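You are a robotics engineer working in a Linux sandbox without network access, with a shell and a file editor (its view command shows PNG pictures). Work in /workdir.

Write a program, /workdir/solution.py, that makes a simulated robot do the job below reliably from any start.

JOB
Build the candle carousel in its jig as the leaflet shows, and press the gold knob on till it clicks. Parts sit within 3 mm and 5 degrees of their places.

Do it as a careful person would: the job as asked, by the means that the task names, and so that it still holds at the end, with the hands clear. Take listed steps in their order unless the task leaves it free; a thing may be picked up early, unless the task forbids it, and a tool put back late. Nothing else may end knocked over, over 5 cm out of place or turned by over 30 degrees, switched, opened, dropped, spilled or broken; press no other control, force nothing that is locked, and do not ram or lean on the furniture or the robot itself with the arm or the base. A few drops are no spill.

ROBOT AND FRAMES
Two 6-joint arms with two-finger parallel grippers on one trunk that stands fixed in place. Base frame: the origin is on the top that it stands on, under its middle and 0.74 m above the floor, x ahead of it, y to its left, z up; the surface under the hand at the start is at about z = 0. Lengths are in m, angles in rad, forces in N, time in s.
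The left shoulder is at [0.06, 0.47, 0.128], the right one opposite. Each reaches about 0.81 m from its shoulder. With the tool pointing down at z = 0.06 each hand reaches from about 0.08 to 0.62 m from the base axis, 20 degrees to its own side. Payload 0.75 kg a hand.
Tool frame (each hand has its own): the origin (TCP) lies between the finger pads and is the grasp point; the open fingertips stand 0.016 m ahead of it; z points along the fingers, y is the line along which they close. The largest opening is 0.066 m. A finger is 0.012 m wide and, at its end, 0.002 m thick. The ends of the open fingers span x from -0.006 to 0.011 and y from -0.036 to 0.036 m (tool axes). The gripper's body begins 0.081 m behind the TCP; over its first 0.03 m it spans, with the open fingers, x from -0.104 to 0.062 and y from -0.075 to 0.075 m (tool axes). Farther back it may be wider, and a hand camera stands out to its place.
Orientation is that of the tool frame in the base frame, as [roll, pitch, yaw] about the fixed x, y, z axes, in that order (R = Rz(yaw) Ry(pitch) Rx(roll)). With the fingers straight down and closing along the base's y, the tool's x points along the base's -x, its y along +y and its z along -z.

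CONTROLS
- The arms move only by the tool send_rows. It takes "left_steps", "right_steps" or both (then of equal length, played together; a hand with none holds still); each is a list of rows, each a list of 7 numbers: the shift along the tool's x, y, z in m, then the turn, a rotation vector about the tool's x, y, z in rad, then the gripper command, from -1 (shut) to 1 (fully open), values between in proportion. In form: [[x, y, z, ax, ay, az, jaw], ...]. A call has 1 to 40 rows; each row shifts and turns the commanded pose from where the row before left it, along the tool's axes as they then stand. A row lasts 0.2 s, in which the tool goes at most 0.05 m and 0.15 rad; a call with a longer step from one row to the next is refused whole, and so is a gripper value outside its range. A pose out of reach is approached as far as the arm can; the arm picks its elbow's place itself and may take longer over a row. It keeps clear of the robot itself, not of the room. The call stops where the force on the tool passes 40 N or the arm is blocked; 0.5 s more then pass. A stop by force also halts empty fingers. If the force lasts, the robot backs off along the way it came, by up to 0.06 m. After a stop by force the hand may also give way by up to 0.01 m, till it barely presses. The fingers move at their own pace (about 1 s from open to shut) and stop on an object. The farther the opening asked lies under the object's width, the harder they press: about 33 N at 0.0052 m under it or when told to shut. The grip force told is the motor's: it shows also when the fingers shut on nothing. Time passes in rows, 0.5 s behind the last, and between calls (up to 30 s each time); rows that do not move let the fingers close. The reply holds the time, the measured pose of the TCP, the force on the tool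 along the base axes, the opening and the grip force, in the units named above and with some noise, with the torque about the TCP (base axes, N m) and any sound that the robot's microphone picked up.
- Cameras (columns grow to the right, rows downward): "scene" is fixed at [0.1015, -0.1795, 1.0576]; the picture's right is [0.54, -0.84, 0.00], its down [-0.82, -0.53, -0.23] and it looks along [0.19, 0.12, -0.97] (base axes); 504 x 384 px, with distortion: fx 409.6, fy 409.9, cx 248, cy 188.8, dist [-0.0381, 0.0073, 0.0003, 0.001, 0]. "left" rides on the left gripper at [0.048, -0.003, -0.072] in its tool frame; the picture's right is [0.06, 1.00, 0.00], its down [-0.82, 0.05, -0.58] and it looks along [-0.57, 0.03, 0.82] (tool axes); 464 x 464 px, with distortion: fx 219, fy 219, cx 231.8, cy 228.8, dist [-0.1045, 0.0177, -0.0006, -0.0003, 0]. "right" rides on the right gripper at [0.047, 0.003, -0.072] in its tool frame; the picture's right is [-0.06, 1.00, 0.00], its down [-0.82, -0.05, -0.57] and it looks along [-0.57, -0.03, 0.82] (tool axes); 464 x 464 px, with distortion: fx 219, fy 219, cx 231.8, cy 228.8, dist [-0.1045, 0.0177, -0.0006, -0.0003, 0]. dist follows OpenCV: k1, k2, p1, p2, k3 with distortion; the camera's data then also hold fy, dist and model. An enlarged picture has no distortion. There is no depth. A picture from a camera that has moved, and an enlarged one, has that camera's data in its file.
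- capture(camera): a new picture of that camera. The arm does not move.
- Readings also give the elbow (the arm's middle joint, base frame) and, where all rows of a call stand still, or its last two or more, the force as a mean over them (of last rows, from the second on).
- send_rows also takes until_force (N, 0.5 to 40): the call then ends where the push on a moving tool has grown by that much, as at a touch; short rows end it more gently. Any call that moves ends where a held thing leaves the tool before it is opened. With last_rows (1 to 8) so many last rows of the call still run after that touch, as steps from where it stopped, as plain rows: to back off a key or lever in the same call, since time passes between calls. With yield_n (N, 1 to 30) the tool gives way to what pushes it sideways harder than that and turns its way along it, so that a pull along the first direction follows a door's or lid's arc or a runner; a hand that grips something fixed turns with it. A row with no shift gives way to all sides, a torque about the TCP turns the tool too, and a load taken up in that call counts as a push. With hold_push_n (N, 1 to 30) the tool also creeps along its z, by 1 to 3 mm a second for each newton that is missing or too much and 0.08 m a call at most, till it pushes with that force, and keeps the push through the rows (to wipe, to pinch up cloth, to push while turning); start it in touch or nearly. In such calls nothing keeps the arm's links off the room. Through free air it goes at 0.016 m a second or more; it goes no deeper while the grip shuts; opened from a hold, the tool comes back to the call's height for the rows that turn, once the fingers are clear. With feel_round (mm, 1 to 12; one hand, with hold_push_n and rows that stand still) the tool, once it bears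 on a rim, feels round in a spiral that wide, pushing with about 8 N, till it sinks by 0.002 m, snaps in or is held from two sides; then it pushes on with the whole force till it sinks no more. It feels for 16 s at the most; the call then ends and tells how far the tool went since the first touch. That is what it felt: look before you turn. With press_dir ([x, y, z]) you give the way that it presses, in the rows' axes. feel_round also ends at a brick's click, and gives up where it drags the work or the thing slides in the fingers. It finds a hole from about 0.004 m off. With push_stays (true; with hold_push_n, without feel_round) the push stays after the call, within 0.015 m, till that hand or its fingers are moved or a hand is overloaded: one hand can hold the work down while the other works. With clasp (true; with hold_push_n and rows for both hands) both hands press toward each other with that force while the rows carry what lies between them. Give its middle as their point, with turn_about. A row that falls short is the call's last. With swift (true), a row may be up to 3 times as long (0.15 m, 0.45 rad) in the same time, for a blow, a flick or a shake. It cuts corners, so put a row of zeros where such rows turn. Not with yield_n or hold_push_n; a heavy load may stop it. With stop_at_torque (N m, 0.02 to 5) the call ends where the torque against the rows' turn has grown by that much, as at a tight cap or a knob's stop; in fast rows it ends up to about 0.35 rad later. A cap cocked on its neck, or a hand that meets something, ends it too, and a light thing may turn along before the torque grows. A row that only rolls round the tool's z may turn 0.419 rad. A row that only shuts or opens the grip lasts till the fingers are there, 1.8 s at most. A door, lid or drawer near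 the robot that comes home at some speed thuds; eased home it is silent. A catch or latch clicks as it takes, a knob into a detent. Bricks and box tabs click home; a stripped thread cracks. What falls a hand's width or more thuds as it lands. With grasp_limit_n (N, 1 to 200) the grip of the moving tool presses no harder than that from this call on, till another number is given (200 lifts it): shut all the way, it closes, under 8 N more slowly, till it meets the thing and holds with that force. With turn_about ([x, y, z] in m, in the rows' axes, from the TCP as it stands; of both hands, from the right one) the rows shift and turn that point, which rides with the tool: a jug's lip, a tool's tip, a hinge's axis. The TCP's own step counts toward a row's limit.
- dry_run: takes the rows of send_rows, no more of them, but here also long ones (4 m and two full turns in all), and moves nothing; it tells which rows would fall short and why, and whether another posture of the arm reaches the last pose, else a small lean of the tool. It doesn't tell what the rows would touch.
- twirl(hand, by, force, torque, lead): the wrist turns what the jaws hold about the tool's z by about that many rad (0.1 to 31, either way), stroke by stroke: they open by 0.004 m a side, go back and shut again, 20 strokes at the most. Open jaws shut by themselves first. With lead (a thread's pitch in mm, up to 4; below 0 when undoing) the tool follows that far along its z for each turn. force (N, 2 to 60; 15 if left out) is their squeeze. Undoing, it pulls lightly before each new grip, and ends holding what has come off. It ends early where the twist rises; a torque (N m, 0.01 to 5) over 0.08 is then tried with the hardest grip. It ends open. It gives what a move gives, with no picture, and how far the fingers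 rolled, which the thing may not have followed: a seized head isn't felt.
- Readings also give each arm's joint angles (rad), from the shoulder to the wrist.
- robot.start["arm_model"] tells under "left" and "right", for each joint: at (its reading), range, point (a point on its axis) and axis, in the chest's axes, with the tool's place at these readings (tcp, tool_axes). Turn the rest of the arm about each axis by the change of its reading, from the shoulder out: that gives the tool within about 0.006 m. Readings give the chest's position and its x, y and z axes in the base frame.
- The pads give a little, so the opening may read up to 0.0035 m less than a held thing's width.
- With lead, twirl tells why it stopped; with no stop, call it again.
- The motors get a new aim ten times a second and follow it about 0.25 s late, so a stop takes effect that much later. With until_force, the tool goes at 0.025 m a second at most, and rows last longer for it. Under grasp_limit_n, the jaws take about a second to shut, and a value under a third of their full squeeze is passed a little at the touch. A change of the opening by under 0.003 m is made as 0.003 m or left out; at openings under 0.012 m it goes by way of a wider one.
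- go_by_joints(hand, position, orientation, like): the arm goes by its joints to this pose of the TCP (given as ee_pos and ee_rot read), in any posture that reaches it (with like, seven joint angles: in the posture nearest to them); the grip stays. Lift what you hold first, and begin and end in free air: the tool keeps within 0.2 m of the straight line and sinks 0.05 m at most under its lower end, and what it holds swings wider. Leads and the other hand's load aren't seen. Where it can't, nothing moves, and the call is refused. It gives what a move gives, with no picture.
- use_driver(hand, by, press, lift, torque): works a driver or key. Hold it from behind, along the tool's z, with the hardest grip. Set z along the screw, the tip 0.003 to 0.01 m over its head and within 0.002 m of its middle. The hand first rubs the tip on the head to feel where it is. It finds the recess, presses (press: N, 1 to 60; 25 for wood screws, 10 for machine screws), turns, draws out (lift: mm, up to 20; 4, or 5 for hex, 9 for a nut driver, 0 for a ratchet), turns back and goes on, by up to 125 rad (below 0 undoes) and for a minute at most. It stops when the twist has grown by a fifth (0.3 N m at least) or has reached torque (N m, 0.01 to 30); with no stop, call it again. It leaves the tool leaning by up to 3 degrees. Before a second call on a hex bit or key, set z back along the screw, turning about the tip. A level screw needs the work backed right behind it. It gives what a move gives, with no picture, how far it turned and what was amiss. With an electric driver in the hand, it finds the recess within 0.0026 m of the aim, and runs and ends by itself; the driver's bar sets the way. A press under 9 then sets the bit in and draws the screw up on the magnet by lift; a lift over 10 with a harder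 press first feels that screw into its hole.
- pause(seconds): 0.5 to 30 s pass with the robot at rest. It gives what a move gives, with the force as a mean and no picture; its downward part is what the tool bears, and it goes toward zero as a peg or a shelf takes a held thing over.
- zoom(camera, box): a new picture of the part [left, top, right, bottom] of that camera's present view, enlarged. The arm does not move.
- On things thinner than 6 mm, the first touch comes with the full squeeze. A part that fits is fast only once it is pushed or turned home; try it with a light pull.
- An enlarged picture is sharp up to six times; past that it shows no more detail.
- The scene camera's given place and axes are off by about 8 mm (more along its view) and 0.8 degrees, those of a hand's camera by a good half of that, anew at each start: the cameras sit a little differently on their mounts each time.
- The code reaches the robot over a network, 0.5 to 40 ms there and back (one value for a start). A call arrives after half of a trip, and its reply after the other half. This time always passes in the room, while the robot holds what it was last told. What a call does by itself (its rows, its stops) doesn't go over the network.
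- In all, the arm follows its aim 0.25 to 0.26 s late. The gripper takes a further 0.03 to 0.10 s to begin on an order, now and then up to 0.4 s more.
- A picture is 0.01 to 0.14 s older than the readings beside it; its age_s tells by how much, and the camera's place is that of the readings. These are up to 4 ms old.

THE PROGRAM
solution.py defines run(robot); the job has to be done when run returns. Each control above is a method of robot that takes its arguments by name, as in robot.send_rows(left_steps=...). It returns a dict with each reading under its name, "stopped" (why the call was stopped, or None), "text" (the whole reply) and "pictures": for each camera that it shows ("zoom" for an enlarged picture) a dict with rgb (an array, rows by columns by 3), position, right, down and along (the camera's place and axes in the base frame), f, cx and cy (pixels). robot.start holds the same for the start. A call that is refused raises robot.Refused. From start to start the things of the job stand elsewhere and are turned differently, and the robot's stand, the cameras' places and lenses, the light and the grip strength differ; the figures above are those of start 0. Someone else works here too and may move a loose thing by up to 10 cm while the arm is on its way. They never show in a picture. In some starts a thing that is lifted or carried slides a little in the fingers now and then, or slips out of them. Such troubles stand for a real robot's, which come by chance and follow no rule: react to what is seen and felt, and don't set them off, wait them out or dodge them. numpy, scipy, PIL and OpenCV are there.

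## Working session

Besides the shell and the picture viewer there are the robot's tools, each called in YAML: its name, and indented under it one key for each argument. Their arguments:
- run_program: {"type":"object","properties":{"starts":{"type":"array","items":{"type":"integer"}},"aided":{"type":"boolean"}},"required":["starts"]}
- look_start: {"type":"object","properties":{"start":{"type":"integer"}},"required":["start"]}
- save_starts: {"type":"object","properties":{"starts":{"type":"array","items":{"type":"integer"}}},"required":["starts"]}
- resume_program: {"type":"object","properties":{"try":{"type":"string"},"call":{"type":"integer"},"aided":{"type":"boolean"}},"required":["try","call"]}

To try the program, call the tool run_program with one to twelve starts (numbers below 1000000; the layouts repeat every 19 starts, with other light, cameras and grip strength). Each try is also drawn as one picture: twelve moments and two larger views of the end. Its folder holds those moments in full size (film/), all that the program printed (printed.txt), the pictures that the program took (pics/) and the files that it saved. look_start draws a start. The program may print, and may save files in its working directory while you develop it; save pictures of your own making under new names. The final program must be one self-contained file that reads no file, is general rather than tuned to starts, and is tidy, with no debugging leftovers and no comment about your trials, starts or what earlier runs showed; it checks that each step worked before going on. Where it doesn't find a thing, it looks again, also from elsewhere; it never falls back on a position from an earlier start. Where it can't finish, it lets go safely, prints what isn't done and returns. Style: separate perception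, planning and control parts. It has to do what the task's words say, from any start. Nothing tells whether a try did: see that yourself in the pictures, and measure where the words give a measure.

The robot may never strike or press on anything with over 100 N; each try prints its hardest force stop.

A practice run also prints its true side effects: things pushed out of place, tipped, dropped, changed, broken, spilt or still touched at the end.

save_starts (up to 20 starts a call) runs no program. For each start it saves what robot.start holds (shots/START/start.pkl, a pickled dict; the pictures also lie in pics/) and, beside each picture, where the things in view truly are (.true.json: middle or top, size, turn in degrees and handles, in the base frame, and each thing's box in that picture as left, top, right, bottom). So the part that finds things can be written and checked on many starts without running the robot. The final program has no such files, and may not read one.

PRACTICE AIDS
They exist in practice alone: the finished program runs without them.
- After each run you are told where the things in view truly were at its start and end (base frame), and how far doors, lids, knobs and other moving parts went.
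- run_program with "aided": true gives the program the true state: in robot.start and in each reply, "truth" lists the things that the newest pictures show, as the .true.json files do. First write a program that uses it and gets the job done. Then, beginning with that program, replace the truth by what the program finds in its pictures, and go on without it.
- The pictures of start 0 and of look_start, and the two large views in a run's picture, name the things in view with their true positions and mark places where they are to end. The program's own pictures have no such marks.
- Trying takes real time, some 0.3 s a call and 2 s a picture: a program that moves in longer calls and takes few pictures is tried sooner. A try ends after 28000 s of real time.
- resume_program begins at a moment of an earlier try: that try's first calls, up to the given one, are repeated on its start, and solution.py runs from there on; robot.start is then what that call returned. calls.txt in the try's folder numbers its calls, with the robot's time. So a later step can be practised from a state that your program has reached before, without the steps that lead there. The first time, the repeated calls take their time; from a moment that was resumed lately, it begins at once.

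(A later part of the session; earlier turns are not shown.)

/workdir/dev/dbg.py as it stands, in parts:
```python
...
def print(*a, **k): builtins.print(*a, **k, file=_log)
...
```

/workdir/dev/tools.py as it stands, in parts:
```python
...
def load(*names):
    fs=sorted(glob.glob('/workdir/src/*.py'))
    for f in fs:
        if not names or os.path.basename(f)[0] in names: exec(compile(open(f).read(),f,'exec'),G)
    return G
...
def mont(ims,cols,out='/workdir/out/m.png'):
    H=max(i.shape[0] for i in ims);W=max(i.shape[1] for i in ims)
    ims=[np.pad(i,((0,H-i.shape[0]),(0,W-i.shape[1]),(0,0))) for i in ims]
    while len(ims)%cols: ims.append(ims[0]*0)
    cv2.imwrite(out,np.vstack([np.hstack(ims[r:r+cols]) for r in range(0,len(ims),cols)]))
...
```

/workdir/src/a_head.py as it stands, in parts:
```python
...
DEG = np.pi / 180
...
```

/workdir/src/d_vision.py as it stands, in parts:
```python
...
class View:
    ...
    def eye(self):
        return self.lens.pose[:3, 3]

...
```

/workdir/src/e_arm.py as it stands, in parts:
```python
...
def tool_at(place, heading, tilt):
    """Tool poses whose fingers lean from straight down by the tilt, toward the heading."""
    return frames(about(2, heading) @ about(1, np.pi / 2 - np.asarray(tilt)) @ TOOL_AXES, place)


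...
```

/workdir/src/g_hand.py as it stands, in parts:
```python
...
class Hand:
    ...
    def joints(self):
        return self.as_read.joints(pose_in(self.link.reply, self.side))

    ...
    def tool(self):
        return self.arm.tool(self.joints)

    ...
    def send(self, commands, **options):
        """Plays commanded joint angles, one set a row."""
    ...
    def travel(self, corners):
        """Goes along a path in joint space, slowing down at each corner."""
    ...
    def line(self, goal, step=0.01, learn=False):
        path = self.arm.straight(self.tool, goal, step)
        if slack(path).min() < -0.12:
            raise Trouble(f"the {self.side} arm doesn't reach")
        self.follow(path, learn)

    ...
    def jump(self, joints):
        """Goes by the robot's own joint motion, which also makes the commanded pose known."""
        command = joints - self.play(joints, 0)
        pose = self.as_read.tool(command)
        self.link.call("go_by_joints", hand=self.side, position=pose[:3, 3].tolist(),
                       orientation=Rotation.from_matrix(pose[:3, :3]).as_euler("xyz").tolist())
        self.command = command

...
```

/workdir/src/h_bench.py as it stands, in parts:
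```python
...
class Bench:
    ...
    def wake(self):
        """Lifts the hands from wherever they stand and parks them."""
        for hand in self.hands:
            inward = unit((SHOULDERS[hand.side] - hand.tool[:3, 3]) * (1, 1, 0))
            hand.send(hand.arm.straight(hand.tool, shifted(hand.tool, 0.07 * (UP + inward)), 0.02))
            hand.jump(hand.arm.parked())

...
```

```bash
cd /workdir && cat src/h_bench.py src/j_fit.py dev/dbg.py dev/x3.py dev/tools.py dev/build.py
```

```text
# ======================================================================================
# The bench: what stands where, and how the hands get about and look at it
# ======================================================================================

UNSEEN = Bulk([box((0, 800), (-700, 700), (0, 195), "table")], pitch=0.05)    # until the table is surveyed
LENS_DOUBT = doubt(1.2, 0.3)
MIDDLE = np.array([0.33, 0.0, 0.0])


class Bench:
    def __init__(self, robot):
        self.link = Link(robot)
        self.hands = [Hand(self.link, side) for side in SHOULDERS]
        self.calibration = Calibration({hand.side: hand.arm for hand in self.hands})
        self.base, self.things, self.surveyed = None, [], False

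    def other(self, hand):
        return self.hands[hand is self.hands[0]]

    def all(self, kind):
        return [thing for thing in self.things if thing.kind is kind]

    def room(self, hand, bulk=None, without=(), other_arm=True):
        """The room for one hand, among all things but those left out."""
        other = self.other(hand)
        pieces = [(POLE, frame()), (TURRET, other.arm.root)]
        pieces += [(thing.kind.bulk, thing.pose) for thing in self.things if thing not in (*without, hand.held)]
        if not self.surveyed:
            pieces.append((UNSEEN, frame()))
        if other_arm:
            fore, tool = other.arm.links(other.joints)
            pieces += [(other.bulk(), tool), (FOREARM_BULK, fore)]
        return Room(hand.arm, bulk or hand.bulk(), Bulk.of(pieces))

    def go(self, hand, joints, other_stays=False):
        """Takes a hand to a posture by a clear path; the other hand makes way if it has to."""
        if norm((joints - hand.joints) * LEVERS) < 0.01:
            return
        room, other = self.room(hand), self.other(hand)
        alone = self.room(hand, other_arm=False).gaps(joints[None])[0, 0]
        corners = room.route(hand.joints, joints) if room.gaps(joints[None])[0, 0] >= min(alone, 0.03) else None
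        if corners is None and not other_stays and norm((other.joints - other.arm.parked()) * LEVERS) > 0.03:
            self.park(other)
            corners = self.room(hand).route(hand.joints, joints)
        if corners is None:
            raise Trouble(f"no clear way for the {hand.side} arm")
        hand.travel(corners)

    def park(self, hand):
        corners = self.room(hand).route(hand.joints, hand.arm.parked())
        if corners is None:
            raise Trouble(f"no clear way back for the {hand.side} arm")
        hand.travel(corners)

    def view(self, hand, lens, around=None, radius=None):
        view = hand.view(lens, around, radius)
        view.riders += self.other(hand).bodies()
        return view

    def viewpoints(self, hand, target, distances, slopes, merit, gap=0.025):
        """Clear postures for a look at the target, those with the most merit first."""
        joints = viewpoints(hand.arm, target, distances, slopes)
        found = self.room(hand, other_arm=self.other(hand).held is not None).gaps(joints)
        joints = joints[(found[:, 0] > gap) & (found[:, 1] > 0.06)]
        return joints[np.argsort(-merit(joints))] if len(joints) else joints

    def visibility(self, points, eyes, scene):
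        """For each eye, the share of the points that no body of the scene hides."""
        return np.mean([cast(scene, point, unit(eyes - point))[0] > norm(eyes - point) for point in points], 0)

    def wake(self):
        """Lifts the hands from wherever they stand and parks them."""
        for hand in self.hands:
            inward = unit((SHOULDERS[hand.side] - hand.tool[:3, 3]) * (1, 1, 0))
            hand.send(hand.arm.straight(hand.tool, shifted(hand.tool, 0.07 * (UP + inward)), 0.02))
            hand.jump(hand.arm.parked())

    def meet_base(self, hand):
        """Looks for the base with a hand whose errors aren't known yet."""
        aims = [MIDDLE + (0, y, 0) for y in (0, -0.25, 0.25)] + [MIDDLE - (0.15, 0, 0)] * 2
        if self.base:
            aims.insert(0, self.base.point(0))
        for aim in aims:
            for _ in range(3):
                self.go(hand, self.fresh_viewpoint(hand, aim, (0.33, 0.45), (45, 75)))
                view = self.view(hand, hand.lens())
                aim = green_patch(view)
                if aim is None:
                    break
                base, lens = fit_base(view, aim)
                if base.support > 0.55:
                    if self.base is None:
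                        self.base = Part(BASE, base.pose)
                        self.things.append(self.base)
                        self.calibration.place = np.r_[base.pose[:2, 3], yaw_of(base.pose)]
                    if abs(wrap(yaw_of(base.pose) - yaw_of(self.base.pose))) > np.pi / 2:
                        base.pose = base.pose @ standing(0, 0, 0, np.pi)
                    return self.learn(hand, lens, base)
        raise Trouble("the base wasn't found")

    def fresh_viewpoint(self, hand, target, distances, slopes):
        """A viewpoint near the target, in a posture unlike those that the base was seen from."""
        known = np.array([sight[0] for sight in self.calibration.base_sights[hand.side]] + [hand.joints])

        def merit(joints):
            novelty = norm((joints[:, None] - known) * (1, 1, 1, 0.8, 1, 0.5)).min(1)
            return np.minimum(novelty, 0.9) - 3 * norm(hand.arm.tool(joints)[:, :3, 3] - target)

        for more in (0, 0.15, 0.3):
            for joints in self.viewpoints(hand, target, (distances[0], distances[1] + more),
                                          (slopes[0] - 60 * more, slopes[1]), merit):
                return joints
        raise Trouble(f"the {hand.side} hand finds no viewpoint")

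    def learn(self, hand, lens, base):
        self.calibration.saw_base(hand.side, hand.joints, lens, base.pose)
        self.calibration.solve()
        self.base.pose = self.calibration.base

    def study_fingers(self, hand, wide):
        """Finds how the camera sits on the hand from where it shows the fingertips."""
        grip, lens = hand.fingers(), hand.lens()
        wide.lens = lens
        doubts = {lens: doubt(6, 0.6)}
        fit([wide], [grip], doubts, (24, 18, 12, 8, 5), [grip])
        close = hand.view(lens, apply(grip.pose, (0, 0, 0.008)), hand.opening / 2 + 0.02)
        close.riders = []
        fit([wide, close], [grip], doubts, (6, 4, 3, 2), [grip])
        if grip.support > 0.55:
            self.calibration.saw_fingers(hand.side, lens, grip.pose)

    def calibrate(self):
        """Has each hand look at the base, and at its own fingers, in several postures."""
        for hand in self.hands:
            self.meet_base(hand)
            for opening in (0.066, 0.02, 0.04, 0.02, 0.066, 0.04, 0.066, 0.066, 0.066, 0.066):
                hand.asked_opening = opening
                self.go(hand, self.fresh_viewpoint(hand, self.base.point(0), (0.28, 0.42), (35, 88)))
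                lens = hand.lens()
                views = [self.view(hand, lens)]
                fit(views, self.things, {lens: doubt(8, 2)}, (16, 10, 6, 4), [self.base])
                views.append(self.view(hand, lens, self.base.point(0.02), 0.125))
                fit(views, self.things, {lens: doubt(8, 2)}, (5, 3, 2, 2), [self.base])
                if self.base.support > 0.55:
                    self.learn(hand, lens, self.base)
                if len(self.calibration.finger_sights[hand.side]) < 3:
                    views[0].riders = []
                    self.study_fingers(hand, views[0])
                if len(self.calibration.base_sights[hand.side]) >= 7:
                    break
            self.park(hand)
        self.calibration.solve()
        self.calibration.settled = self.calibration.place.copy()
        self.base.pose = self.calibration.base
# ======================================================================================
# Assembly: taking one part to its seat
# ======================================================================================

ON_TABLE = doubt((12, 12, 1), (0.4, 0.4, 8))
IN_HAND = doubt(3, 3)
SEATED = {TURNTABLE: doubt((0.4, 0.4, 0.3), (0.6, 0.6, 5)), PILLAR: doubt((0.5, 0.5, 0.3), 0.6)}


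class Fitter:
    """Picks parts up and sets them into their seats, checking each move by eye."""

    def __init__(self, bench):
        self.bench = bench

    def hand_room(self, hand, kind, beside, without=()):
        bulk = hand_bulk(round(min(kind.width + 2 * beside, FULL_OPENING) / MM))
        return self.bench.room(hand, bulk, without, other_arm=False)

    def plan(self, parts, seats):
        """The hand, part, grip and seat that go together best; or None."""
        kind, best = parts[0].kind, (-np.inf, None)
        for hand in self.bench.hands:
            rooms = [self.hand_room(hand, kind, ENTRY_SLACK, [part]) for part in parts]
            seat_room = self.hand_room(hand, kind, EXIT_SLACK)
            for rank, tilt in enumerate(kind.tilts):
                placings = [place_options(seat_room, kind, seat, inverse(grip_on(kind, 0.0, tilt)))[1].max() for seat in seats]
                if max(placings) == -np.inf:
                    continue
                for part, room in zip(parts, rooms):
                    tools, merits = pick_options(room, part, tilt)
                    merit = merits.max() + max(placings) - 0.3 * rank
                    if merit > best[0]:
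                        best = merit, (hand, part, tools[merits.argmax()], seats[np.argmax(placings)])
        return best[1]

    def inspect(self, hand, part):
        """Fits a loose part in the hand's pictures; tells whether it is where it was thought."""
        bench, kind, lens, before = self.bench, part.kind, hand.lens(), part.pose
        views = [bench.view(hand, lens)]
        part.pose = best_place(views[0], kind, [before], [t for t in bench.things if t is not part], 0.012)[0]
        doubts = {part: ON_TABLE * (1, 1, 4, 10, 10, 1) if kind is BAR else ON_TABLE}
        fit(views, bench.things, doubts, (10, 6, 4), expected={part: before})
        views.append(bench.view(hand, lens, apply(part.pose, kind.centre), 1.15 * np.hypot(kind.radius, kind.height / 2)))
        fit(views, bench.things, doubts, (6, 4, 3, 2), expected={part: before})
        if part.support < 0.35:
            part.pose = before
        return part.support >= 0.35

    def pick(self, hand, part, tool):
        """Grips a loose part and lifts it."""
        bench, kind = self.bench, part.kind
        hand.asked_opening = min(kind.width + 2 * ENTRY_SLACK, FULL_OPENING)
        grip = inverse(part.pose) @ tool
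        bench.go(hand, hand.arm.joints(backed(tool, APPROACH)))
        for distance in (20 * MM, 0.0):
            if not self.inspect(hand, part):
                raise Trouble(f"the {kind.name} isn't where it was")
            hand.line(backed(part.pose @ grip, distance), 6 * MM, learn=True)
        hand.trim(PAD, part.point(kind.grip), 0.6 * MM, tries=4)
        self.inspect(hand, part)
        hand.grip(0.0)
        print("gripped", kind.name, hand.side, hand.opening, apply(inverse(hand.tool), part.point(kind.grip)) / MM)
        hand.held, hand.in_hand = part, inverse(hand.tool) @ part.pose
        hand.line(raised(hand.tool, lift_of(part)), 8 * MM)
        self.watch(hand)

    def watch(self, hand, seat=None, helper=None):
        """Fits the held part, and with a seat also its carriers and the cameras' places."""
        bench, part = self.bench, hand.held
        part.pose = hand.tool @ hand.in_hand
        lenses = {each: each.lens() for each in (hand, helper) if each}
        doubts, anchors = {part: IN_HAND}, []
        if seat:
            doubts.update({lens: LENS_DOUBT for lens in lenses.values()})
            doubts.update({carrier: SEATED[carrier.kind] for carrier in seat.carriers if carrier is not bench.base})
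            anchors = [bench.base]
        expected = {body: body.pose for body in doubts}
        views = [bench.view(each, lens) for each, lens in lenses.items()]
        fit(views, bench.things, doubts, (10, 6, 4), anchors, expected)
        radius = min(part.kind.radius, 0.03) + 0.02 if part.kind is not BAR else 0.1
        views += [bench.view(each, lens, part.point(0.005), radius) for each, lens in lenses.items()]
        fit(views, bench.things, doubts, (6, 4, 3, 2), anchors, expected)
        hand.in_hand = inverse(hand.tool) @ part.pose
        if seat:
            print("watch", apply(inverse(seat.pose), part.point(0)) / MM, "lean", part.pose[:2, 2] / DEG,
                  "sd", np.sqrt(np.diag(part.spread)) / doubt(1, 1), hand.link.reply[hand.side + "_ft_force"], hand.opening)

    def post_helper(self, hand, seat):
        """Puts the other hand where its camera sees the seat's mouth from the side; None if it can't."""
        bench, helper = self.bench, self.bench.other(hand)
        target = apply(seat.pose, seat.mouth * UP)
        own = unit((hand.arm.lens(hand.joints)[:3, 3] - target)[:2])
        points = target + np.array([(0, 0, 3), (8, 0, 8), (-8, 0, 8), (0, 8, 8), (0, -8, 8), (0, 0, 30)]) * MM
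        scene = [thing for thing in bench.things if thing not in (hand.held, *seat.carriers)] + hand.bodies()

        def merit(joints):
            eyes = helper.arm.lens(joints)[:, :3, 3]
            across = np.abs(unit((eyes - target)[:, :2]) @ (own[1], -own[0]))
            return (3 * bench.visibility(points, eyes, scene) + across - 5 * norm(eyes - target)
                    - unit(eyes - target)[:, 2] - 0.15 * norm((joints - helper.joints) * LEVERS))

        helper.asked_opening = FULL_OPENING
        for joints in bench.viewpoints(helper, target, (0.14, 0.36), (8, 45), merit, gap=0.04)[:3]:
            try:
                bench.go(helper, joints, other_stays=True)
                return helper
            except Trouble:
                continue
        return None

    def holding(self, hand, seat, height):
        """The tool pose that holds the part upright at a height over its seat."""
        part, goal = hand.tool @ hand.in_hand, seat.pose
        if hand.held.kind is BAR:
            rot = goal[:3, :3] @ about(2, np.pi * (goal[:3, 0] @ part[:3, 0] < 0))
        else:
            rot = swing(part[:3, 2], goal[:3, 2]) @ part[:3, :3]
        return frame(rot, apply(goal, height * UP)) @ inverse(hand.in_hand)

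    def place(self, hand, seat):
        bench, part = self.bench, hand.held
        tools, merits = place_options(self.hand_room(hand, part.kind, EXIT_SLACK), part.kind, seat, hand.in_hand)
        if merits.max() == -np.inf:
            raise Trouble("no way to seat")
        bench.go(hand, hand.arm.joints(raised(tools[merits.argmax()], seat.mouth + HOVER)))
        part.pose = hand.tool @ hand.in_hand
        helper = self.post_helper(hand, seat)
        self.watch(hand, seat, helper)
        for attempt in range(6):
            hand.line(self.holding(hand, seat, seat.mouth + 5 * MM), 4 * MM)
            self.watch(hand, seat, helper)
            foot = hand.in_hand[:3, 3]
            print("trim", hand.trim(foot, apply(seat.pose, seat.mouth * UP), 0.15 * MM), hand.link.reply["t"])
            self.watch(hand, seat, helper)
            hand.dip(foot, seat.offset(part)[1] - seat.mouth + 5 * MM)
            self.watch(hand, seat, helper)
            if seat.offset(part)[1] < seat.mouth - 2.5 * MM:
                break
            hand.line(raised(hand.tool, 12 * MM), 4 * MM)
        else:
            raise Trouble("doesn't go in")
        hand.line(self.holding(hand, seat, -2 * MM), 3 * MM)
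        self.watch(hand, seat, helper)
        hand.relax()
        hand.grip(part.kind.width + 2 * EXIT_SLACK)
        self.watch(hand, seat, helper)
        hand.held, part.placed = None, True
        hand.line(backed(hand.tool, APPROACH), 8 * MM)
# ---- development hooks
import pickle, time, sys
np.set_printoptions(precision=2, suppress=True, linewidth=200)
_fit, _N, FITS = fit, [0], []
def _overlay(view, traces):
    im = view.rgb.astype(np.uint8)[..., ::-1].copy()
    for t in traces:
        if t.view is view:
            t.update(); ok = (np.abs(t.misses()[0]) < 1.3) & (t.weight > .1)
            for p, o in zip(t.pixels, ok):
                cv2.circle(im, tuple(int(x) for x in p * 16), 12, (255, 120, 0) if o else (255, 0, 255), -1, cv2.LINE_AA, 4)
    return im
def fit(views, scene, doubts, reaches, anchors=(), expected=None):
    before = {b: b.pose for b in doubts}
    traces = _fit(views, scene, doubts, reaches, anchors, expected)
    if reaches[-1] <= 2:
        _N[0] += 1
        name = lambda b: b.kind.name if hasattr(b, "kind") else "fingers" if b.solids else "lens"
        print(f"  fit {_N[0]} {sys._getframe(1).f_code.co_name}:", "; ".join(
            f"{name(b)} {b.support:.2f}" + (f" {twist_between((expected or before).get(b, before[b]), b.pose) / doubt(1, 1)}" if b in doubts else "") for b in [*doubts, *anchors]))
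        cv2.imwrite(f"fit{_N[0]:03d}.jpg", np.hstack([cv2.resize(_overlay(v, traces), (464, 464)) for v in views]), [1, 88])
        FITS.append(dict(n=_N[0], views=[dict(pic=v.pic, lens=id(v.lens), pose=v.lens.pose, riders=[(r.solids is PALM, len(r.solids), r.solids[0].corners[0, 1], r.pose) for r in v.riders]) for v in views],
                         scene=[(name(b), b.pose, b in doubts, b in anchors) for b in scene]))
    return traces
_vinit = View.__init__
def _vi(self, picture, lens, riders=()):
    _vinit(self, picture, lens, riders); self.pic = picture
View.__init__ = _vi
def save():
    pickle.dump(FITS, open("fits.pkl", "wb"))
NAMES = {"spindle turntable": (TURNTABLE, 30), "snowman figure": (SNOWMAN, 0), "taper candle": (CANDLE, 0), "turned pillar": (PILLAR, 0),
         "bridge bar": (BAR, 0), "fan wheel": (FAN, 0), "spindle knob": (KNOB, 0), "carousel leaflet": (LEAFLET, 90)}
import builtins
_log = open("log.txt", "w", buffering=1)
def print(*a, **k): builtins.print(*a, **k, file=_log)
def truth_parts(bench, truth):
    for t in truth:
        if t["name"] in NAMES:
            kind, dy = NAMES[t["name"]]
            p = Part(kind, standing(*t["centre"][:2], t["foot_top_z"][0], (t["yaw"] + dy) * DEG))
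            if not any(o.kind is kind and norm(o.point(0) - p.point(0)) < .01 for o in bench.things):
                bench.things.append(p)
                if kind in (CANDLE, PILLAR): bench.things.append(Part(RACK, standing(*t["centre"][:2], 0, 90 * DEG)))
    bench.surveyed = True
def truth_of(reply):
    t = reply["truth"]
    return t["things"] if isinstance(t, dict) else t
def run(robot):
    b=Bench(robot); f=Fitter(b)
    try:
        b.wake(); b.calibrate()
        truth_parts(b,truth_of(b.link.call("capture",camera="scene")))
        for t in b.things:
            if t is not b.base: t.pose=shifted(t.pose,(b.base.point(0)-(.33,round((b.base.point(0)[1]-.02)/.05)*.05+.02,0)))
        def do(kind,seats):
            hand,part,tool,seat=f.plan([p for p in b.all(kind) if not p.placed],seats)
            print("=====",kind.name,hand.side,lean_of(tool)/DEG,b.link.reply["t"])
            f.pick(hand,part,tool); f.place(hand,seat); seats.remove(seat); return part
        tt=do(TURNTABLE,[Seat([b.base],(0,0,WASHER_TOP),PIN_TOP-WASHER_TOP)])
        seats=[Seat([tt],(*at,DISC_TOP),RING_RIM-DISC_TOP) for at in RING_PLACES]
        while seats: do(SNOWMAN,seats)
        seats=[Seat([b.base],(*at,CUP_FLOOR),CUP_RIM-CUP_FLOOR) for at in CUP_PLACES]
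        while seats: do(CANDLE,seats)
        seats=[Seat([b.base],(*at,BASE_TOP-PILLAR_FOOT),PILLAR_FOOT) for at in PILLAR_PLACES]
        while seats: do(PILLAR,seats)
        do(BAR,[Seat(b.all(PILLAR),(0,0,PILLAR_HEAD),54)])
        do(FAN,[Seat([tt],(0,0,SHAFT_TOP),SPINDLE_TOP-SHAFT_TOP)])
        do(KNOB,[Seat([tt],(0,0,SHAFT_TOP+HUB_TOP),SPINDLE_TOP-SHAFT_TOP-HUB_TOP)])
    finally: save()
import pickle,sys,os,glob,time,json
G={}
def load(*names):
    fs=sorted(glob.glob('/workdir/src/*.py'))
    for f in fs:
        if not names or os.path.basename(f)[0] in names: exec(compile(open(f).read(),f,'exec'),G)
    return G
import numpy as np,cv2
np.set_printoptions(precision=2,suppress=True,linewidth=200)
def camT(p):
    M=np.eye(4);R=np.c_[p['right'],p['down'],p['along']];u,_,v=np.linalg.svd(R);M[:3,:3]=u@v;M[:3,3]=p['position'];return M
def overlay(view,traces,sc=2,found=True):
    im=cv2.resize(view.rgb.astype(np.uint8)[...,::-1],None,fx=sc,fy=sc,interpolation=cv2.INTER_CUBIC).copy()
    for t in traces:
        if t.view is not view: continue
        t.update()
        ok=(np.abs(t.misses()[0])<1.2)&(t.weight>.1) if hasattr(t,'found') and found else np.ones(len(t.pixels),bool)
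        for p,o,pl in zip(t.pixels,ok,t.plain):
            cv2.circle(im,tuple(int(x) for x in ((p+.5)*sc-.5)*16),int(16*max(1,sc*.6)),((255,255,0) if pl else (255,0,0)) if o else (255,0,255),-1,cv2.LINE_AA,4)
    return im
def mont(ims,cols,out='/workdir/out/m.png'):
    H=max(i.shape[0] for i in ims);W=max(i.shape[1] for i in ims)
    ims=[np.pad(i,((0,H-i.shape[0]),(0,W-i.shape[1]),(0,0))) for i in ims]
    while len(ims)%cols: ims.append(ims[0]*0)
    cv2.imwrite(out,np.vstack([np.hstack(ims[r:r+cols]) for r in range(0,len(ims),cols)]))
def logpics(run):
    return [e for e in pickle.load(open(f'/workdir/runs/{run}/log.pkl','rb')) if e['tag']=='pic']
def runpic(run,n):
    f=glob.glob(f'/workdir/runs/{run}/pics/{n}*.png')[0]
    p={k:(np.array(v) if isinstance(v,list) else v) for k,v in json.load(open(f[:-4]+'.json')).items()}
    p['rgb']=cv2.imread(f)[...,::-1].copy();return p
def adjust(groups,make,P,keys,reaches=(4,3,2,2,2),sig=1.0):
    """groups: list of (views,scene,[bodies using the shape]); refines P[keys] jointly with poses"""
    from scipy.spatial import cKDTree
    g=G
    for reach in reaches:
        A=np.eye(len(keys))/sig**2;b=np.zeros(len(keys))
        sol=make(P); per=[make({**P,k:P[k]+1e-3}) for k in keys]
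        for views,scene,bodies in groups:
            for bd in bodies: bd.solids=sol
            trs=g['fit'](views,scene,(reach,))
            free=list({id(v.lens):v.lens for v in views}.values())+list(scene); free=[f for f in free if f.doubt is not None]
            n=6*len(free); H=np.zeros((n+len(keys),)*2); h=np.zeros(n+len(keys))
            for i,f in enumerate(free): H[6*i:6*i+6,6*i:6*i+6]=np.diag(f.doubt**-2.)
            for t in trs:
                miss,slope,pts=t.misses(); w=t.weight/(1+(miss/(reach/2.5))**2)**2
                J=np.zeros((len(miss),len(h)))
                for f,sg in((t.body,1),(t.view.lens,-1)):
                    if f in free: i=free.index(f);J[:,6*i:6*i+6]=sg*np.c_[slope,np.cross(pts-f.pose[:3,3],slope)]
                if t.body in bodies:
                    eye=g['apply'](g['inverse'](t.body.pose),t.view.eye); sp=5*max(np.linalg.norm(eye),.08)/t.view.focal[0]
                    E=lambda S:np.vstack([s.edges(eye,sp)[0] for s in S if s.traced])
                    p0=E(sol); p0=p0[cKDTree(p0).query(t.points)[1]]
                    for j,S in enumerate(per):
                        p1=E(S); d=p1[cKDTree(p1).query(p0)[1]]-p0; d[np.linalg.norm(d,axis=1)>2e-5]=0
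                        J[:,n+j]=((d@t.body.pose[:3,:3].T)*slope).sum(1)/1e-3
                H+=J.T@(J*w[:,None]);h+=J.T@(w*miss)
            K=np.linalg.solve(H[:n,:n],H[:n,n:]).T
            A+=H[n:,n:]-K@H[:n,n:]; b+=h[n:]-K@h[:n]
        d=np.linalg.solve(A,b)
        for k,x in zip(keys,d): P[k]+=x
    sd=np.sqrt(np.diag(np.linalg.inv(A)))
    print(' '.join(f'{k}={P[k]:.2f}({s:.2f})' for k,s in zip(keys,sd)))
    for views,scene,bodies in groups:
        for bd in bodies: bd.solids=make(P)
import glob,sys
s=''
for f in sorted(glob.glob('/workdir/src/*.py')): s+=open(f).read().rstrip('\n')+'\n\n\n'
for h in sys.argv[1:]: s+=open(f'/workdir/dev/{h}.py').read()+'\n\n'
open('/workdir/solution.py','w').write(s.rstrip('\n')+'\n')
print(s.count('\n'),'lines')
```

```bash
cd /workdir && ls runs/012_start7 | head -80; tail -n 30 runs/012_start7/calls.txt | cut -c1-250; tail -n 40 runs/012_start7/log.txt | cut -c1-220
```

```text
calls.txt
film
film.png
fit001.jpg
fit002.jpg
fit003.jpg
fit004.jpg
fit005.jpg
fit006.jpg
fit007.jpg
fit008.jpg
fit009.jpg
fit010.jpg
fit011.jpg
fit012.jpg
fit013.jpg
fit014.jpg
fit015.jpg
fit016.jpg
fit017.jpg
fit018.jpg
fit019.jpg
fit020.jpg
fit021.jpg
fit022.jpg
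fit023.jpg
fit024.jpg
fit025.jpg
fit026.jpg
fit027.jpg
fit028.jpg
fit029.jpg
fit030.jpg
fit031.jpg
fit032.jpg
fit033.jpg
fit034.jpg
fit035.jpg
fit036.jpg
fit037.jpg
fit038.jpg
fit039.jpg
fit040.jpg
fit041.jpg
fit042.jpg
fit043.jpg
fit044.jpg
fit045.jpg
fit046.jpg
fit047.jpg
fits.pkl
log.txt
pics
printed.txt
solution.py
265 275.5 s send_rows
266 276.2 s send_rows
267 277.7 s send_rows
268 278.4 s send_rows
269 279.9 s send_rows
270 280.7 s send_rows
271 282.2 s send_rows
272 283.0 s send_rows
273 284.5 s send_rows
274 285.2 s send_rows
275 286.7 s send_rows
276 287.4 s send_rows
277 288.9 s send_rows
278 289.7 s send_rows
279 291.2 s send_rows
280 291.9 s send_rows
281 293.4 s send_rows
282 294.2 s send_rows
283 295.7 s send_rows
284 296.4 s send_rows
285 296.4 s capture
286 296.5 s capture
287 296.7 s zoom
288 296.7 s zoom
289 299.4 s send_rows
290 299.4 s capture
291 299.5 s capture
292 299.8 s zoom
293 299.8 s zoom
294 301.9 s send_rows
trim False 144.4
  fit 31 watch: turntable 0.76 [ 0.06 -0.08  0.47 -0.01 -0.   -0.04]; lens 0.88 [ 0.17 -0.14  0.34  0.16 -0.07 -0.04]; lens 0.70 [ 1.94 -0.79 -0.2   0.17  0.34 -0.1 ]; base 0.79
watch [ 0.67 -2.55 22.43] lean [0.11 0.3 ] sd [0.07 0.06 0.05 0.05 0.05 0.07] [-1.4, -0.2, -0.4] 0.0065
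  fit 32 watch: turntable 0.77 [-0.55 -0.04 -0.    0.1  -0.01  0.09]; lens 0.90 [-0.48 -0.52  0.39  0.25 -0.09  0.03]; lens 0.71 [ 1.78 -1.25 -0.43  0.24  0.29 -0.03]; base 0.82
watch [ 1.25 -4.22 18.32] lean [0.02 0.16] sd [0.07 0.06 0.05 0.05 0.05 0.07] [-1.6, 2.2, 1.7] 0.0065
  fit 33 watch: turntable 0.75 [ 0.14  0.12  0.13 -0.03 -0.02 -0.06]; lens 0.89 [-0.33 -0.27  0.46  0.21 -0.11 -0.02]; lens 0.69 [ 1.9  -1.06 -0.5   0.23  0.22 -0.05]; base 0.80
watch [-0.01  0.66 20.48] lean [0.03 0.08] sd [0.07 0.06 0.05 0.05 0.05 0.07] [4.8, -6.7, -0.5] 0.0065
trim False 174.8
  fit 34 watch: turntable 0.75 [ 0.01  0.03  0.12 -0.06  0.03 -0.01]; lens 0.88 [-0.21 -0.1   0.56  0.16 -0.07 -0.02]; lens 0.69 [ 1.89 -0.98 -0.44  0.24  0.24 -0.05]; base 0.78
watch [ 0.6   0.65 20.75] lean [-0.12  0.3 ] sd [0.07 0.06 0.05 0.05 0.05 0.07] [0.4, -0.3, -0.8] 0.0065
  fit 35 watch: turntable 0.77 [ 0.03 -0.11  0.02  0.07  0.01 -0.03]; lens 0.89 [-0.08 -0.32  0.6   0.18 -0.09 -0.08]; lens 0.72 [ 1.81 -1.17 -0.5   0.25  0.21 -0.02]; base 0.81
watch [ 2.27 -0.44 18.28] lean [-0.44  0.05] sd [0.07 0.06 0.05 0.05 0.05 0.07] [-1.6, 4.1, 2.4] 0.0065
  fit 36 watch: turntable 0.75 [-0.29  0.22 -0.54  0.02  0.04  0.02]; lens 0.87 [-0.35 -0.22  0.01  0.17 -0.08 -0.03]; lens 0.69 [ 1.92 -0.96 -0.37  0.23  0.27 -0.05]; base 0.77
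watch [-0.93 -0.12 21.1 ] lean [0.16 0.23] sd [0.07 0.06 0.05 0.05 0.05 0.07] [0.3, -0.8, 1.9] 0.0065
trim False 205.1
  fit 37 watch: turntable 0.76 [ 0.61  0.02  0.5  -0.16  0.03 -0.08]; lens 0.89 [ 0.47  0.27  0.4   0.04 -0.04 -0.1 ]; lens 0.69 [ 2.13 -0.75 -0.04  0.11  0.3  -0.05]; base 0.77
watch [ 1.19 -1.9  22.9 ] lean [-0.34  0.74] sd [0.07 0.06 0.05 0.06 0.05 0.07] [0.7, -0.9, -0.6] 0.0065
  fit 38 watch: turntable 0.77 [-0.44  0.15 -0.28  0.29  0.05  0.11]; lens 0.90 [-0.02 -0.36  0.38  0.24 -0.07 -0.02]; lens 0.72 [ 1.91 -1.26 -0.46  0.27  0.25 -0.01]; base 0.82
watch [ 0.89 -3.25 18.29] lean [-0.33  0.35] sd [0.07 0.05 0.05 0.05 0.05 0.07] [-2.7, 3.4, 5.0] 0.0065
  fit 39 watch: turntable 0.74 [-0.99  0.91 -0.29  0.1   0.29  0.11]; lens 0.81 [-0.46  0.25  0.28  0.25  0.19  0.12]; lens 0.68 [ 2.14 -1.03 -0.56  0.26  0.24 -0.01]; base 0.71
watch [-1.64 -0.26 21.14] lean [0.4  0.05] sd [0.07 0.06 0.05 0.05 0.05 0.07] [2.4, -5.9, -0.5] 0.0065
trim False 235.3
  fit 40 watch: turntable 0.76 [ 1.1  -0.56  0.58 -0.14 -0.21 -0.17]; lens 0.87 [ 0.39  0.16  0.62  0.15  0.02 -0.05]; lens 0.69 [ 2.02 -0.75  0.04  0.12  0.32 -0.06]; base 0.76
watch [ 2.47  0.32 22.  ] lean [-0.58  0.02] sd [0.08 0.06 0.06 0.06 0.05 0.07] [0.4, 0.9, -0.8] 0.0065
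  fit 41 watch: turntable 0.77 [-0.4   0.09 -0.05  0.22 -0.08  0.08]; lens 0.88 [-0.36 -0.33  0.49  0.17 -0.12  0.01]; lens 0.72 [ 1.8  -1.23 -0.53  0.26  0.2  -0.01]; base 0.80
watch [ 2.95 -0.84 18.31] lean [-0.78 -0.35] sd [0.07 0.06 0.05 0.05 0.05 0.07] [-0.8, 2.3, 5.1] 0.0065
  fit 42 watch: turntable 0.76 [ 0.11  0.11 -0.05 -0.02  0.11 -0.02]; lens 0.89 [ 0.05 -0.16  0.39  0.14 -0.05  0.  ]; lens 0.69 [ 1.88 -1.17 -0.56  0.27  0.22 -0.03]; base 0.79
watch [-2.    0.64 20.54] lean [ 0.15 -0.23] sd [0.07 0.06 0.05 0.05 0.05 0.07] [3.3, -7.3, 0.5] 0.0065
trim False 265.9
  fit 43 watch: turntable 0.76 [-0.2  -0.22 -0.17 -0.01  0.04 -0.05]; lens 0.89 [-0.04 -0.34  0.28  0.15 -0.03 -0.01]; lens 0.69 [ 1.93 -1.   -0.41  0.25  0.26 -0.05]; base 0.78
watch [ 0.37 -2.   21.54] lean [-0.56  0.41] sd [0.07 0.06 0.05 0.05 0.05 0.07] [0.4, -1.3, -0.4] 0.0065
  fit 44 watch: turntable 0.78 [-0.03  0.13 -0.01  0.08 -0.1   0.07]; lens 0.89 [-0.41 -0.45  0.3   0.21 -0.12  0.04]; lens 0.73 [ 1.84 -1.26 -0.51  0.3   0.23 -0.02]; base 0.82
watch [ 0.77 -3.79 18.32] lean [-0.61  0.42] sd [0.07 0.06 0.05 0.05 0.05 0.07] [-0.4, 1.3, 4.0] 0.0065
  fit 45 watch: turntable 0.76 [ 0.68  0.25 -0.09 -0.12  0.03 -0.03]; lens 0.88 [ 0.38  0.05  0.22  0.13 -0.08  0.02]; lens 0.69 [ 1.88 -0.98 -0.45  0.24  0.23 -0.05]; base 0.77
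watch [ 0.11  0.68 20.94] lean [0.04 0.06] sd [0.08 0.06 0.05 0.05 0.05 0.07] [3.2, -5.7, 0.8] 0.0065
trim False 296.4
  fit 46 watch: turntable 0.75 [-0.44  0.08  0.29  0.08  0.01 -0.09]; lens 0.88 [ 0.02  0.08  0.43  0.16 -0.11 -0.04]; lens 0.69 [ 1.95 -0.85 -0.48  0.2   0.22 -0.14]; base 0.78
watch [ 1.19 -1.34 21.54] lean [-0.24  0.54] sd [0.07 0.06 0.05 0.05 0.05 0.07] [-0.2, 0.8, -1.0] 0.0065
  fit 47 watch: turntable 0.78 [-0.21 -0.31 -0.1   0.1  -0.02  0.08]; lens 0.88 [-0.4  -0.52  0.32  0.19 -0.17  0.04]; lens 0.73 [ 1.84 -1.14 -0.49  0.25  0.21 -0.11]; base 0.80
watch [ 1.79 -3.39 18.33] lean [-0.28  0.48] sd [0.07 0.06 0.05 0.05 0.05 0.07] [-1.7, 3.9, 4.1] 0.0065
```

View /workdir/start0/pics/000_scene.png

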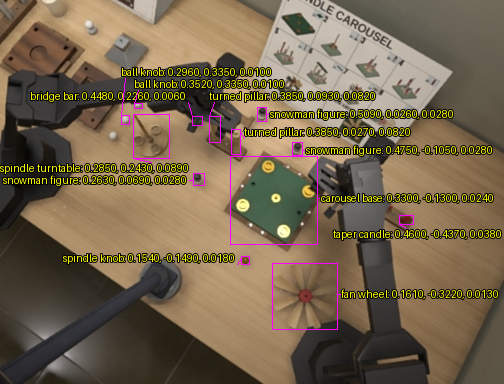

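```bash
cd /workdir && cat > dev/x4.py <<'EOF'
def run(robot):
    b=Bench(robot); b.wake(); h=b.hands[1]; L=[]
    q=h.arm.joints(tool_at(np.array([.33,-.08,.3]),55*DEG,35*DEG)); h.jump(q+.05); h.travel([h.joints,q])
    print(h.joints)
    for j in (0,1,2,3,4):
        c=h.command.copy(); n=(14,24,24,14,14)[j]
        for k in [*range(1,n+1),*range(n-1,-n-1,-1),*range(-n+1,1)]:
            h.send([c+np.eye(6)[j]*k*1e-3]); L.append((j,h.command.copy(),h.joints,b.link.reply["right_joint angles"] if "right_joint angles" in b.link.reply else None))
    print(b.link.reply["text"]); print(list(b.link.reply))
    pickle.dump(L,open("L.pkl","wb"))
EOF
python3 dev/build.py dbg x4
cat >> dev/tools.py <<'EOF'
COL=[(200,0,0),(0,140,0),(0,0,220),(0,160,200),(180,0,180),(120,120,120),(0,0,0),(200,200,0)]
def plot(series,w=500,h=260,title='',dots=False,lim=None):
    im=np.full((h,w,3),255,np.uint8)
    X=np.concatenate([np.asarray(s[0],float) for s in series]);Y=np.concatenate([np.asarray(s[1],float) for s in series])
    x0,x1,y0,y1=lim or (X.min(),X.max(),Y.min(),Y.max())
    f=lambda x,y:np.c_[35+(np.asarray(x)-x0)/(x1-x0+1e-12)*(w-45),h-18-(np.asarray(y)-y0)/(y1-y0+1e-12)*(h-35)].astype(np.int32)
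    for ax,(a,b) in enumerate(((x0,x1),(y0,y1))):
        st=10**np.floor(np.log10((b-a)/3+1e-12)); st*=[1,2,5,10][np.searchsorted([1,2,5,10],(b-a)/9/st)]
        for t in np.arange(np.ceil(a/st),b/st+1e-9)*st:
            p=f([t,t],[y0,y1]) if ax==0 else f([x0,x1],[t,t]); cv2.line(im,tuple(map(int,p[0])),tuple(map(int,p[1])),(225,225,225))
            cv2.putText(im,f'{t:g}',(int(p[0][0])-8,h-4) if ax==0 else (2,int(p[0][1])+4),0,.35,(0,0,0))
    for i,s in enumerate(series):
        if dots:
            for p in f(*s[:2]): cv2.circle(im,tuple(map(int,p)),2,COL[i%8],-1)
        else: cv2.polylines(im,[f(*s[:2])],False,COL[i%8],1,cv2.LINE_AA)
    cv2.putText(im,title,(40,12),0,.45,(0,0,0)); return im
EOF
```

```text
1611 lines
```

run_program:
  starts: [7]

```text
start 7: the program ran to its end; ended at 266 s after 366 calls; force stops 0; side effects: none; picture: runs/013_start7/film.png
truly, at the start (base frame, m): spindle turntable middle [0.39, 0.247, 0.089], turned -72.0 degrees; snowman figure middle [0.133, -0.037, 0.028], turned 124.0 degrees; snowman figure middle [0.173, -0.107, 0.028], turned -123.0 degrees; snowman figure middle [0.206, 0.266, 0.028], turned 128.0 degrees; taper candle middle [0.46, -0.222, 0.038], turned -90.0 degrees; taper candle middle [0.46, -0.277, 0.038], turned -90.0 degrees; taper candle middle [0.46, -0.332, 0.038], turned -90.0 degrees; taper candle middle [0.46, -0.387, 0.038], turned -90.0 degrees; turned pillar middle [0.385, 0.143, 0.082], turned -90.0 degrees; turned pillar middle [0.385, 0.077, 0.082], turned -90.0 degrees; bridge bar middle [0.522, 0.139, 0.006], turned 99.0 degrees; fan wheel middle [0.249, -0.355, 0.013], turned -28.0 degrees; spindle knob middle [0.477, -0.126, 0.018], turned 62.0 degrees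; carousel base middle [0.33, -0.08, 0.024], turned -90.0 degrees; ball knob middle [0.352, 0.385, 0.01], turned 0.0 degrees; ball knob middle [0.408, 0.385, 0.01], turned 0.0 degrees
truly, at the end (base frame, m): spindle turntable middle [0.39, 0.247, 0.089], turned -72.0 degrees; snowman figure middle [0.133, -0.037, 0.028], turned 124.0 degrees; snowman figure middle [0.173, -0.107, 0.028], turned -123.0 degrees; snowman figure middle [0.206, 0.266, 0.028], turned 128.0 degrees; taper candle middle [0.46, -0.277, 0.038], turned -90.0 degrees; taper candle middle [0.46, -0.332, 0.038], turned -90.0 degrees; taper candle middle [0.46, -0.387, 0.038], turned -90.0 degrees; turned pillar middle [0.385, 0.143, 0.082], turned -90.0 degrees; turned pillar middle [0.385, 0.077, 0.082], turned -90.0 degrees; bridge bar middle [0.522, 0.139, 0.006], turned 99.0 degrees; fan wheel middle [0.249, -0.355, 0.013], turned -28.0 degrees; spindle knob middle [0.477, -0.126, 0.018], turned 62.0 degrees; square top frame middle [0.3, 0.51, 0.017], turned -90.0 degrees; ball knob middle [0.352, 0.385, 0.01], turned 0.0 degrees; ball knob middle [0.296, 0.385, 0.01], turned 0.0 degrees; carousel base middle [0.33, -0.08, 0.024], turned -90.0 degrees
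```

```bash
cd /workdir && cat runs/013_start7/log.txt | cut -c1-900; cat > dev/v1.py <<'EOF'
from tools import *
L=pickle.load(open('/workdir/runs/013_start7/L.pkl','rb'))
ims=[]
for j in range(5):
    c=np.array([l[1] for l in L if l[0]==j]);q=np.array([l[2] for l in L if l[0]==j]);n=np.arange(len(c))
    ims.append(plot([(n,(q[:,k]-q[0,k])*1e3) for k in range(6)]+[(n,(c[:,j]-q[0,j])*1e3)],title=f'joint {j}'))
mont(ims,2)
EOF
cd dev && python3 v1.py
```

```text
[ 0.97  0.01  1.44 -0.    1.08  0.01]
t: 266.2
left_ee_pos: [0.3279, 0.4322, 0.2988]
left_ee_rot: [-3.14, 0.261, 3.004]
left_ft_force: [0.6, 0.3, -0.2]
left_torque: [-0.02, 0.02, 0.0]
left_grip_width: 0.066
left_grasp_force: 0.1
left_joint angles: [0.14, -0.438, 0.0, 1.784, 0.002, 1.534, 0.0]
left_elbow: [-0.013, 0.4801, 0.4249]
right_ee_pos: [0.3326, -0.0814, 0.3109]
right_ee_rot: [-3.133, 0.639, -2.181]
right_ft_force: [0.2, 0.1, -1.2]
right_torque: [0.04, -0.08, 0.02]
right_grip_width: 0.066
right_grasp_force: 0.0
right_joint angles: [0.963, -0.003, 0.0, 1.429, -0.012, 1.077, 0.007]
right_elbow: [0.0931, -0.422, 0.4279]
right joints allow a turn about the tool's z of: [2.967, -2.967]
chest position: [0.0, -0.0, 0.1279]
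chest axes: [[1.0, 0.0, 0.0], [0.0, 1.0, 0.0], [0.0, 0.0, 1.0]]
['stopped', 'text', 't', 'left_ee_pos', 'left_ee_rot', 'left_ft_force', 'left_torque', 'left_grip_width', 'left_grasp_force', 'left_joint angles', 'left_elbow', 'right_ee_pos', 'right_ee_rot', 'right_ft_force', 'right_torque', 'right_grip_width', 'right_grasp_force', 'right_joint angles', 'right_elbow', "right joints allow a turn about the tool's z of", 'chest position', 'chest axes', 'pictures']
```

View /workdir/out/m.png

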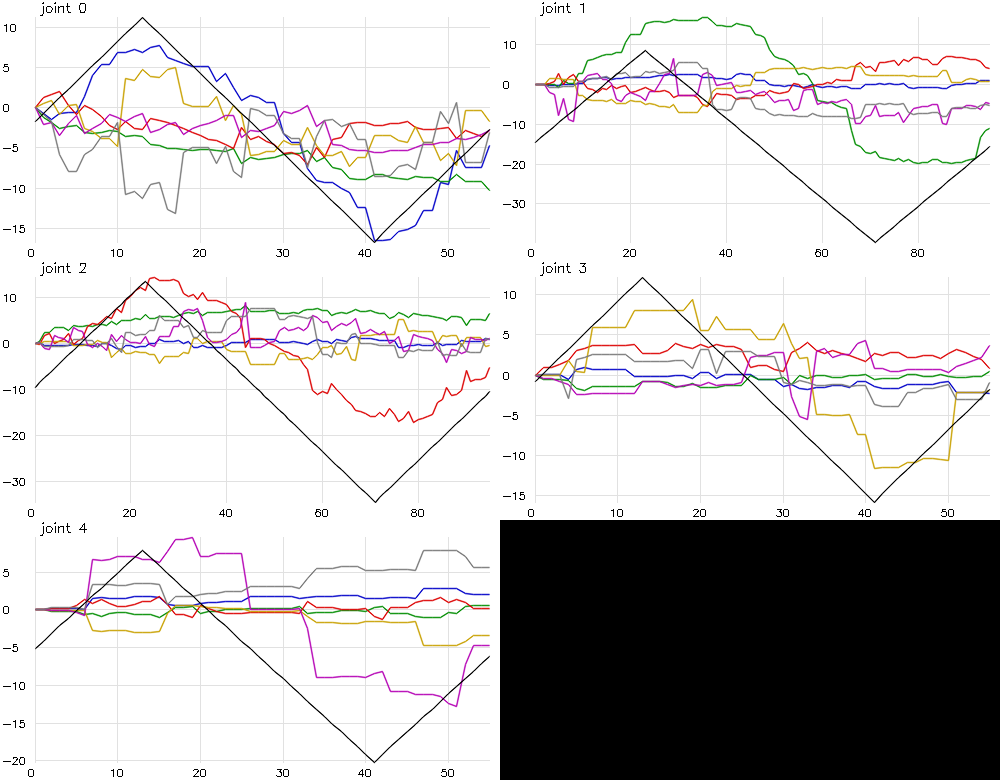

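```bash
cd /workdir && cat > dev/v1.py <<'EOF'
from tools import *
g=load(); A=g['Arm']('right')
L=pickle.load(open('/workdir/runs/013_start7/L.pkl','rb'))
ims=[]
for j in (0,1,4):
    c=np.array([l[1] for l in L if l[0]==j]);q=np.array([l[2] for l in L if l[0]==j]);n=np.arange(len(c))
    r=np.array([l[3] for l in L if l[0]==j])[:,[0,1,3,4,5,6]]
    ims.append(plot([(n,(r[:,k]-r[0,k])*1e3) for k in range(6)]+[(n,(c[:,j]-q[0,j])*1e3)],title=f'joint {j} read'))
    t=g['twist_between'](A.tool(c),A.tool(q))*1e3; t-=t.mean(0)
    ims.append(plot([(n,t[:,k]) for k in range(6)],title='tool - command mm, mrad'))
    print((r-q).mean(0)*1e3,(r-q).std(0)*1e3)
mont(ims,2)
EOF
cd dev && python3 v1.py
```

```text
[ 0.15  0.12 -0.47 -0.22  0.61 -0.72] [0.72 0.71 1.19 0.94 1.06 1.04]
[ 0.05  0.27 -0.29  0.34  1.07 -0.47] [0.73 0.8  0.91 1.06 1.09 1.19]
[ 0.03  0.67 -0.4  -0.25  0.51 -0.88] [0.58 0.44 0.96 1.   1.18 1.46]
```

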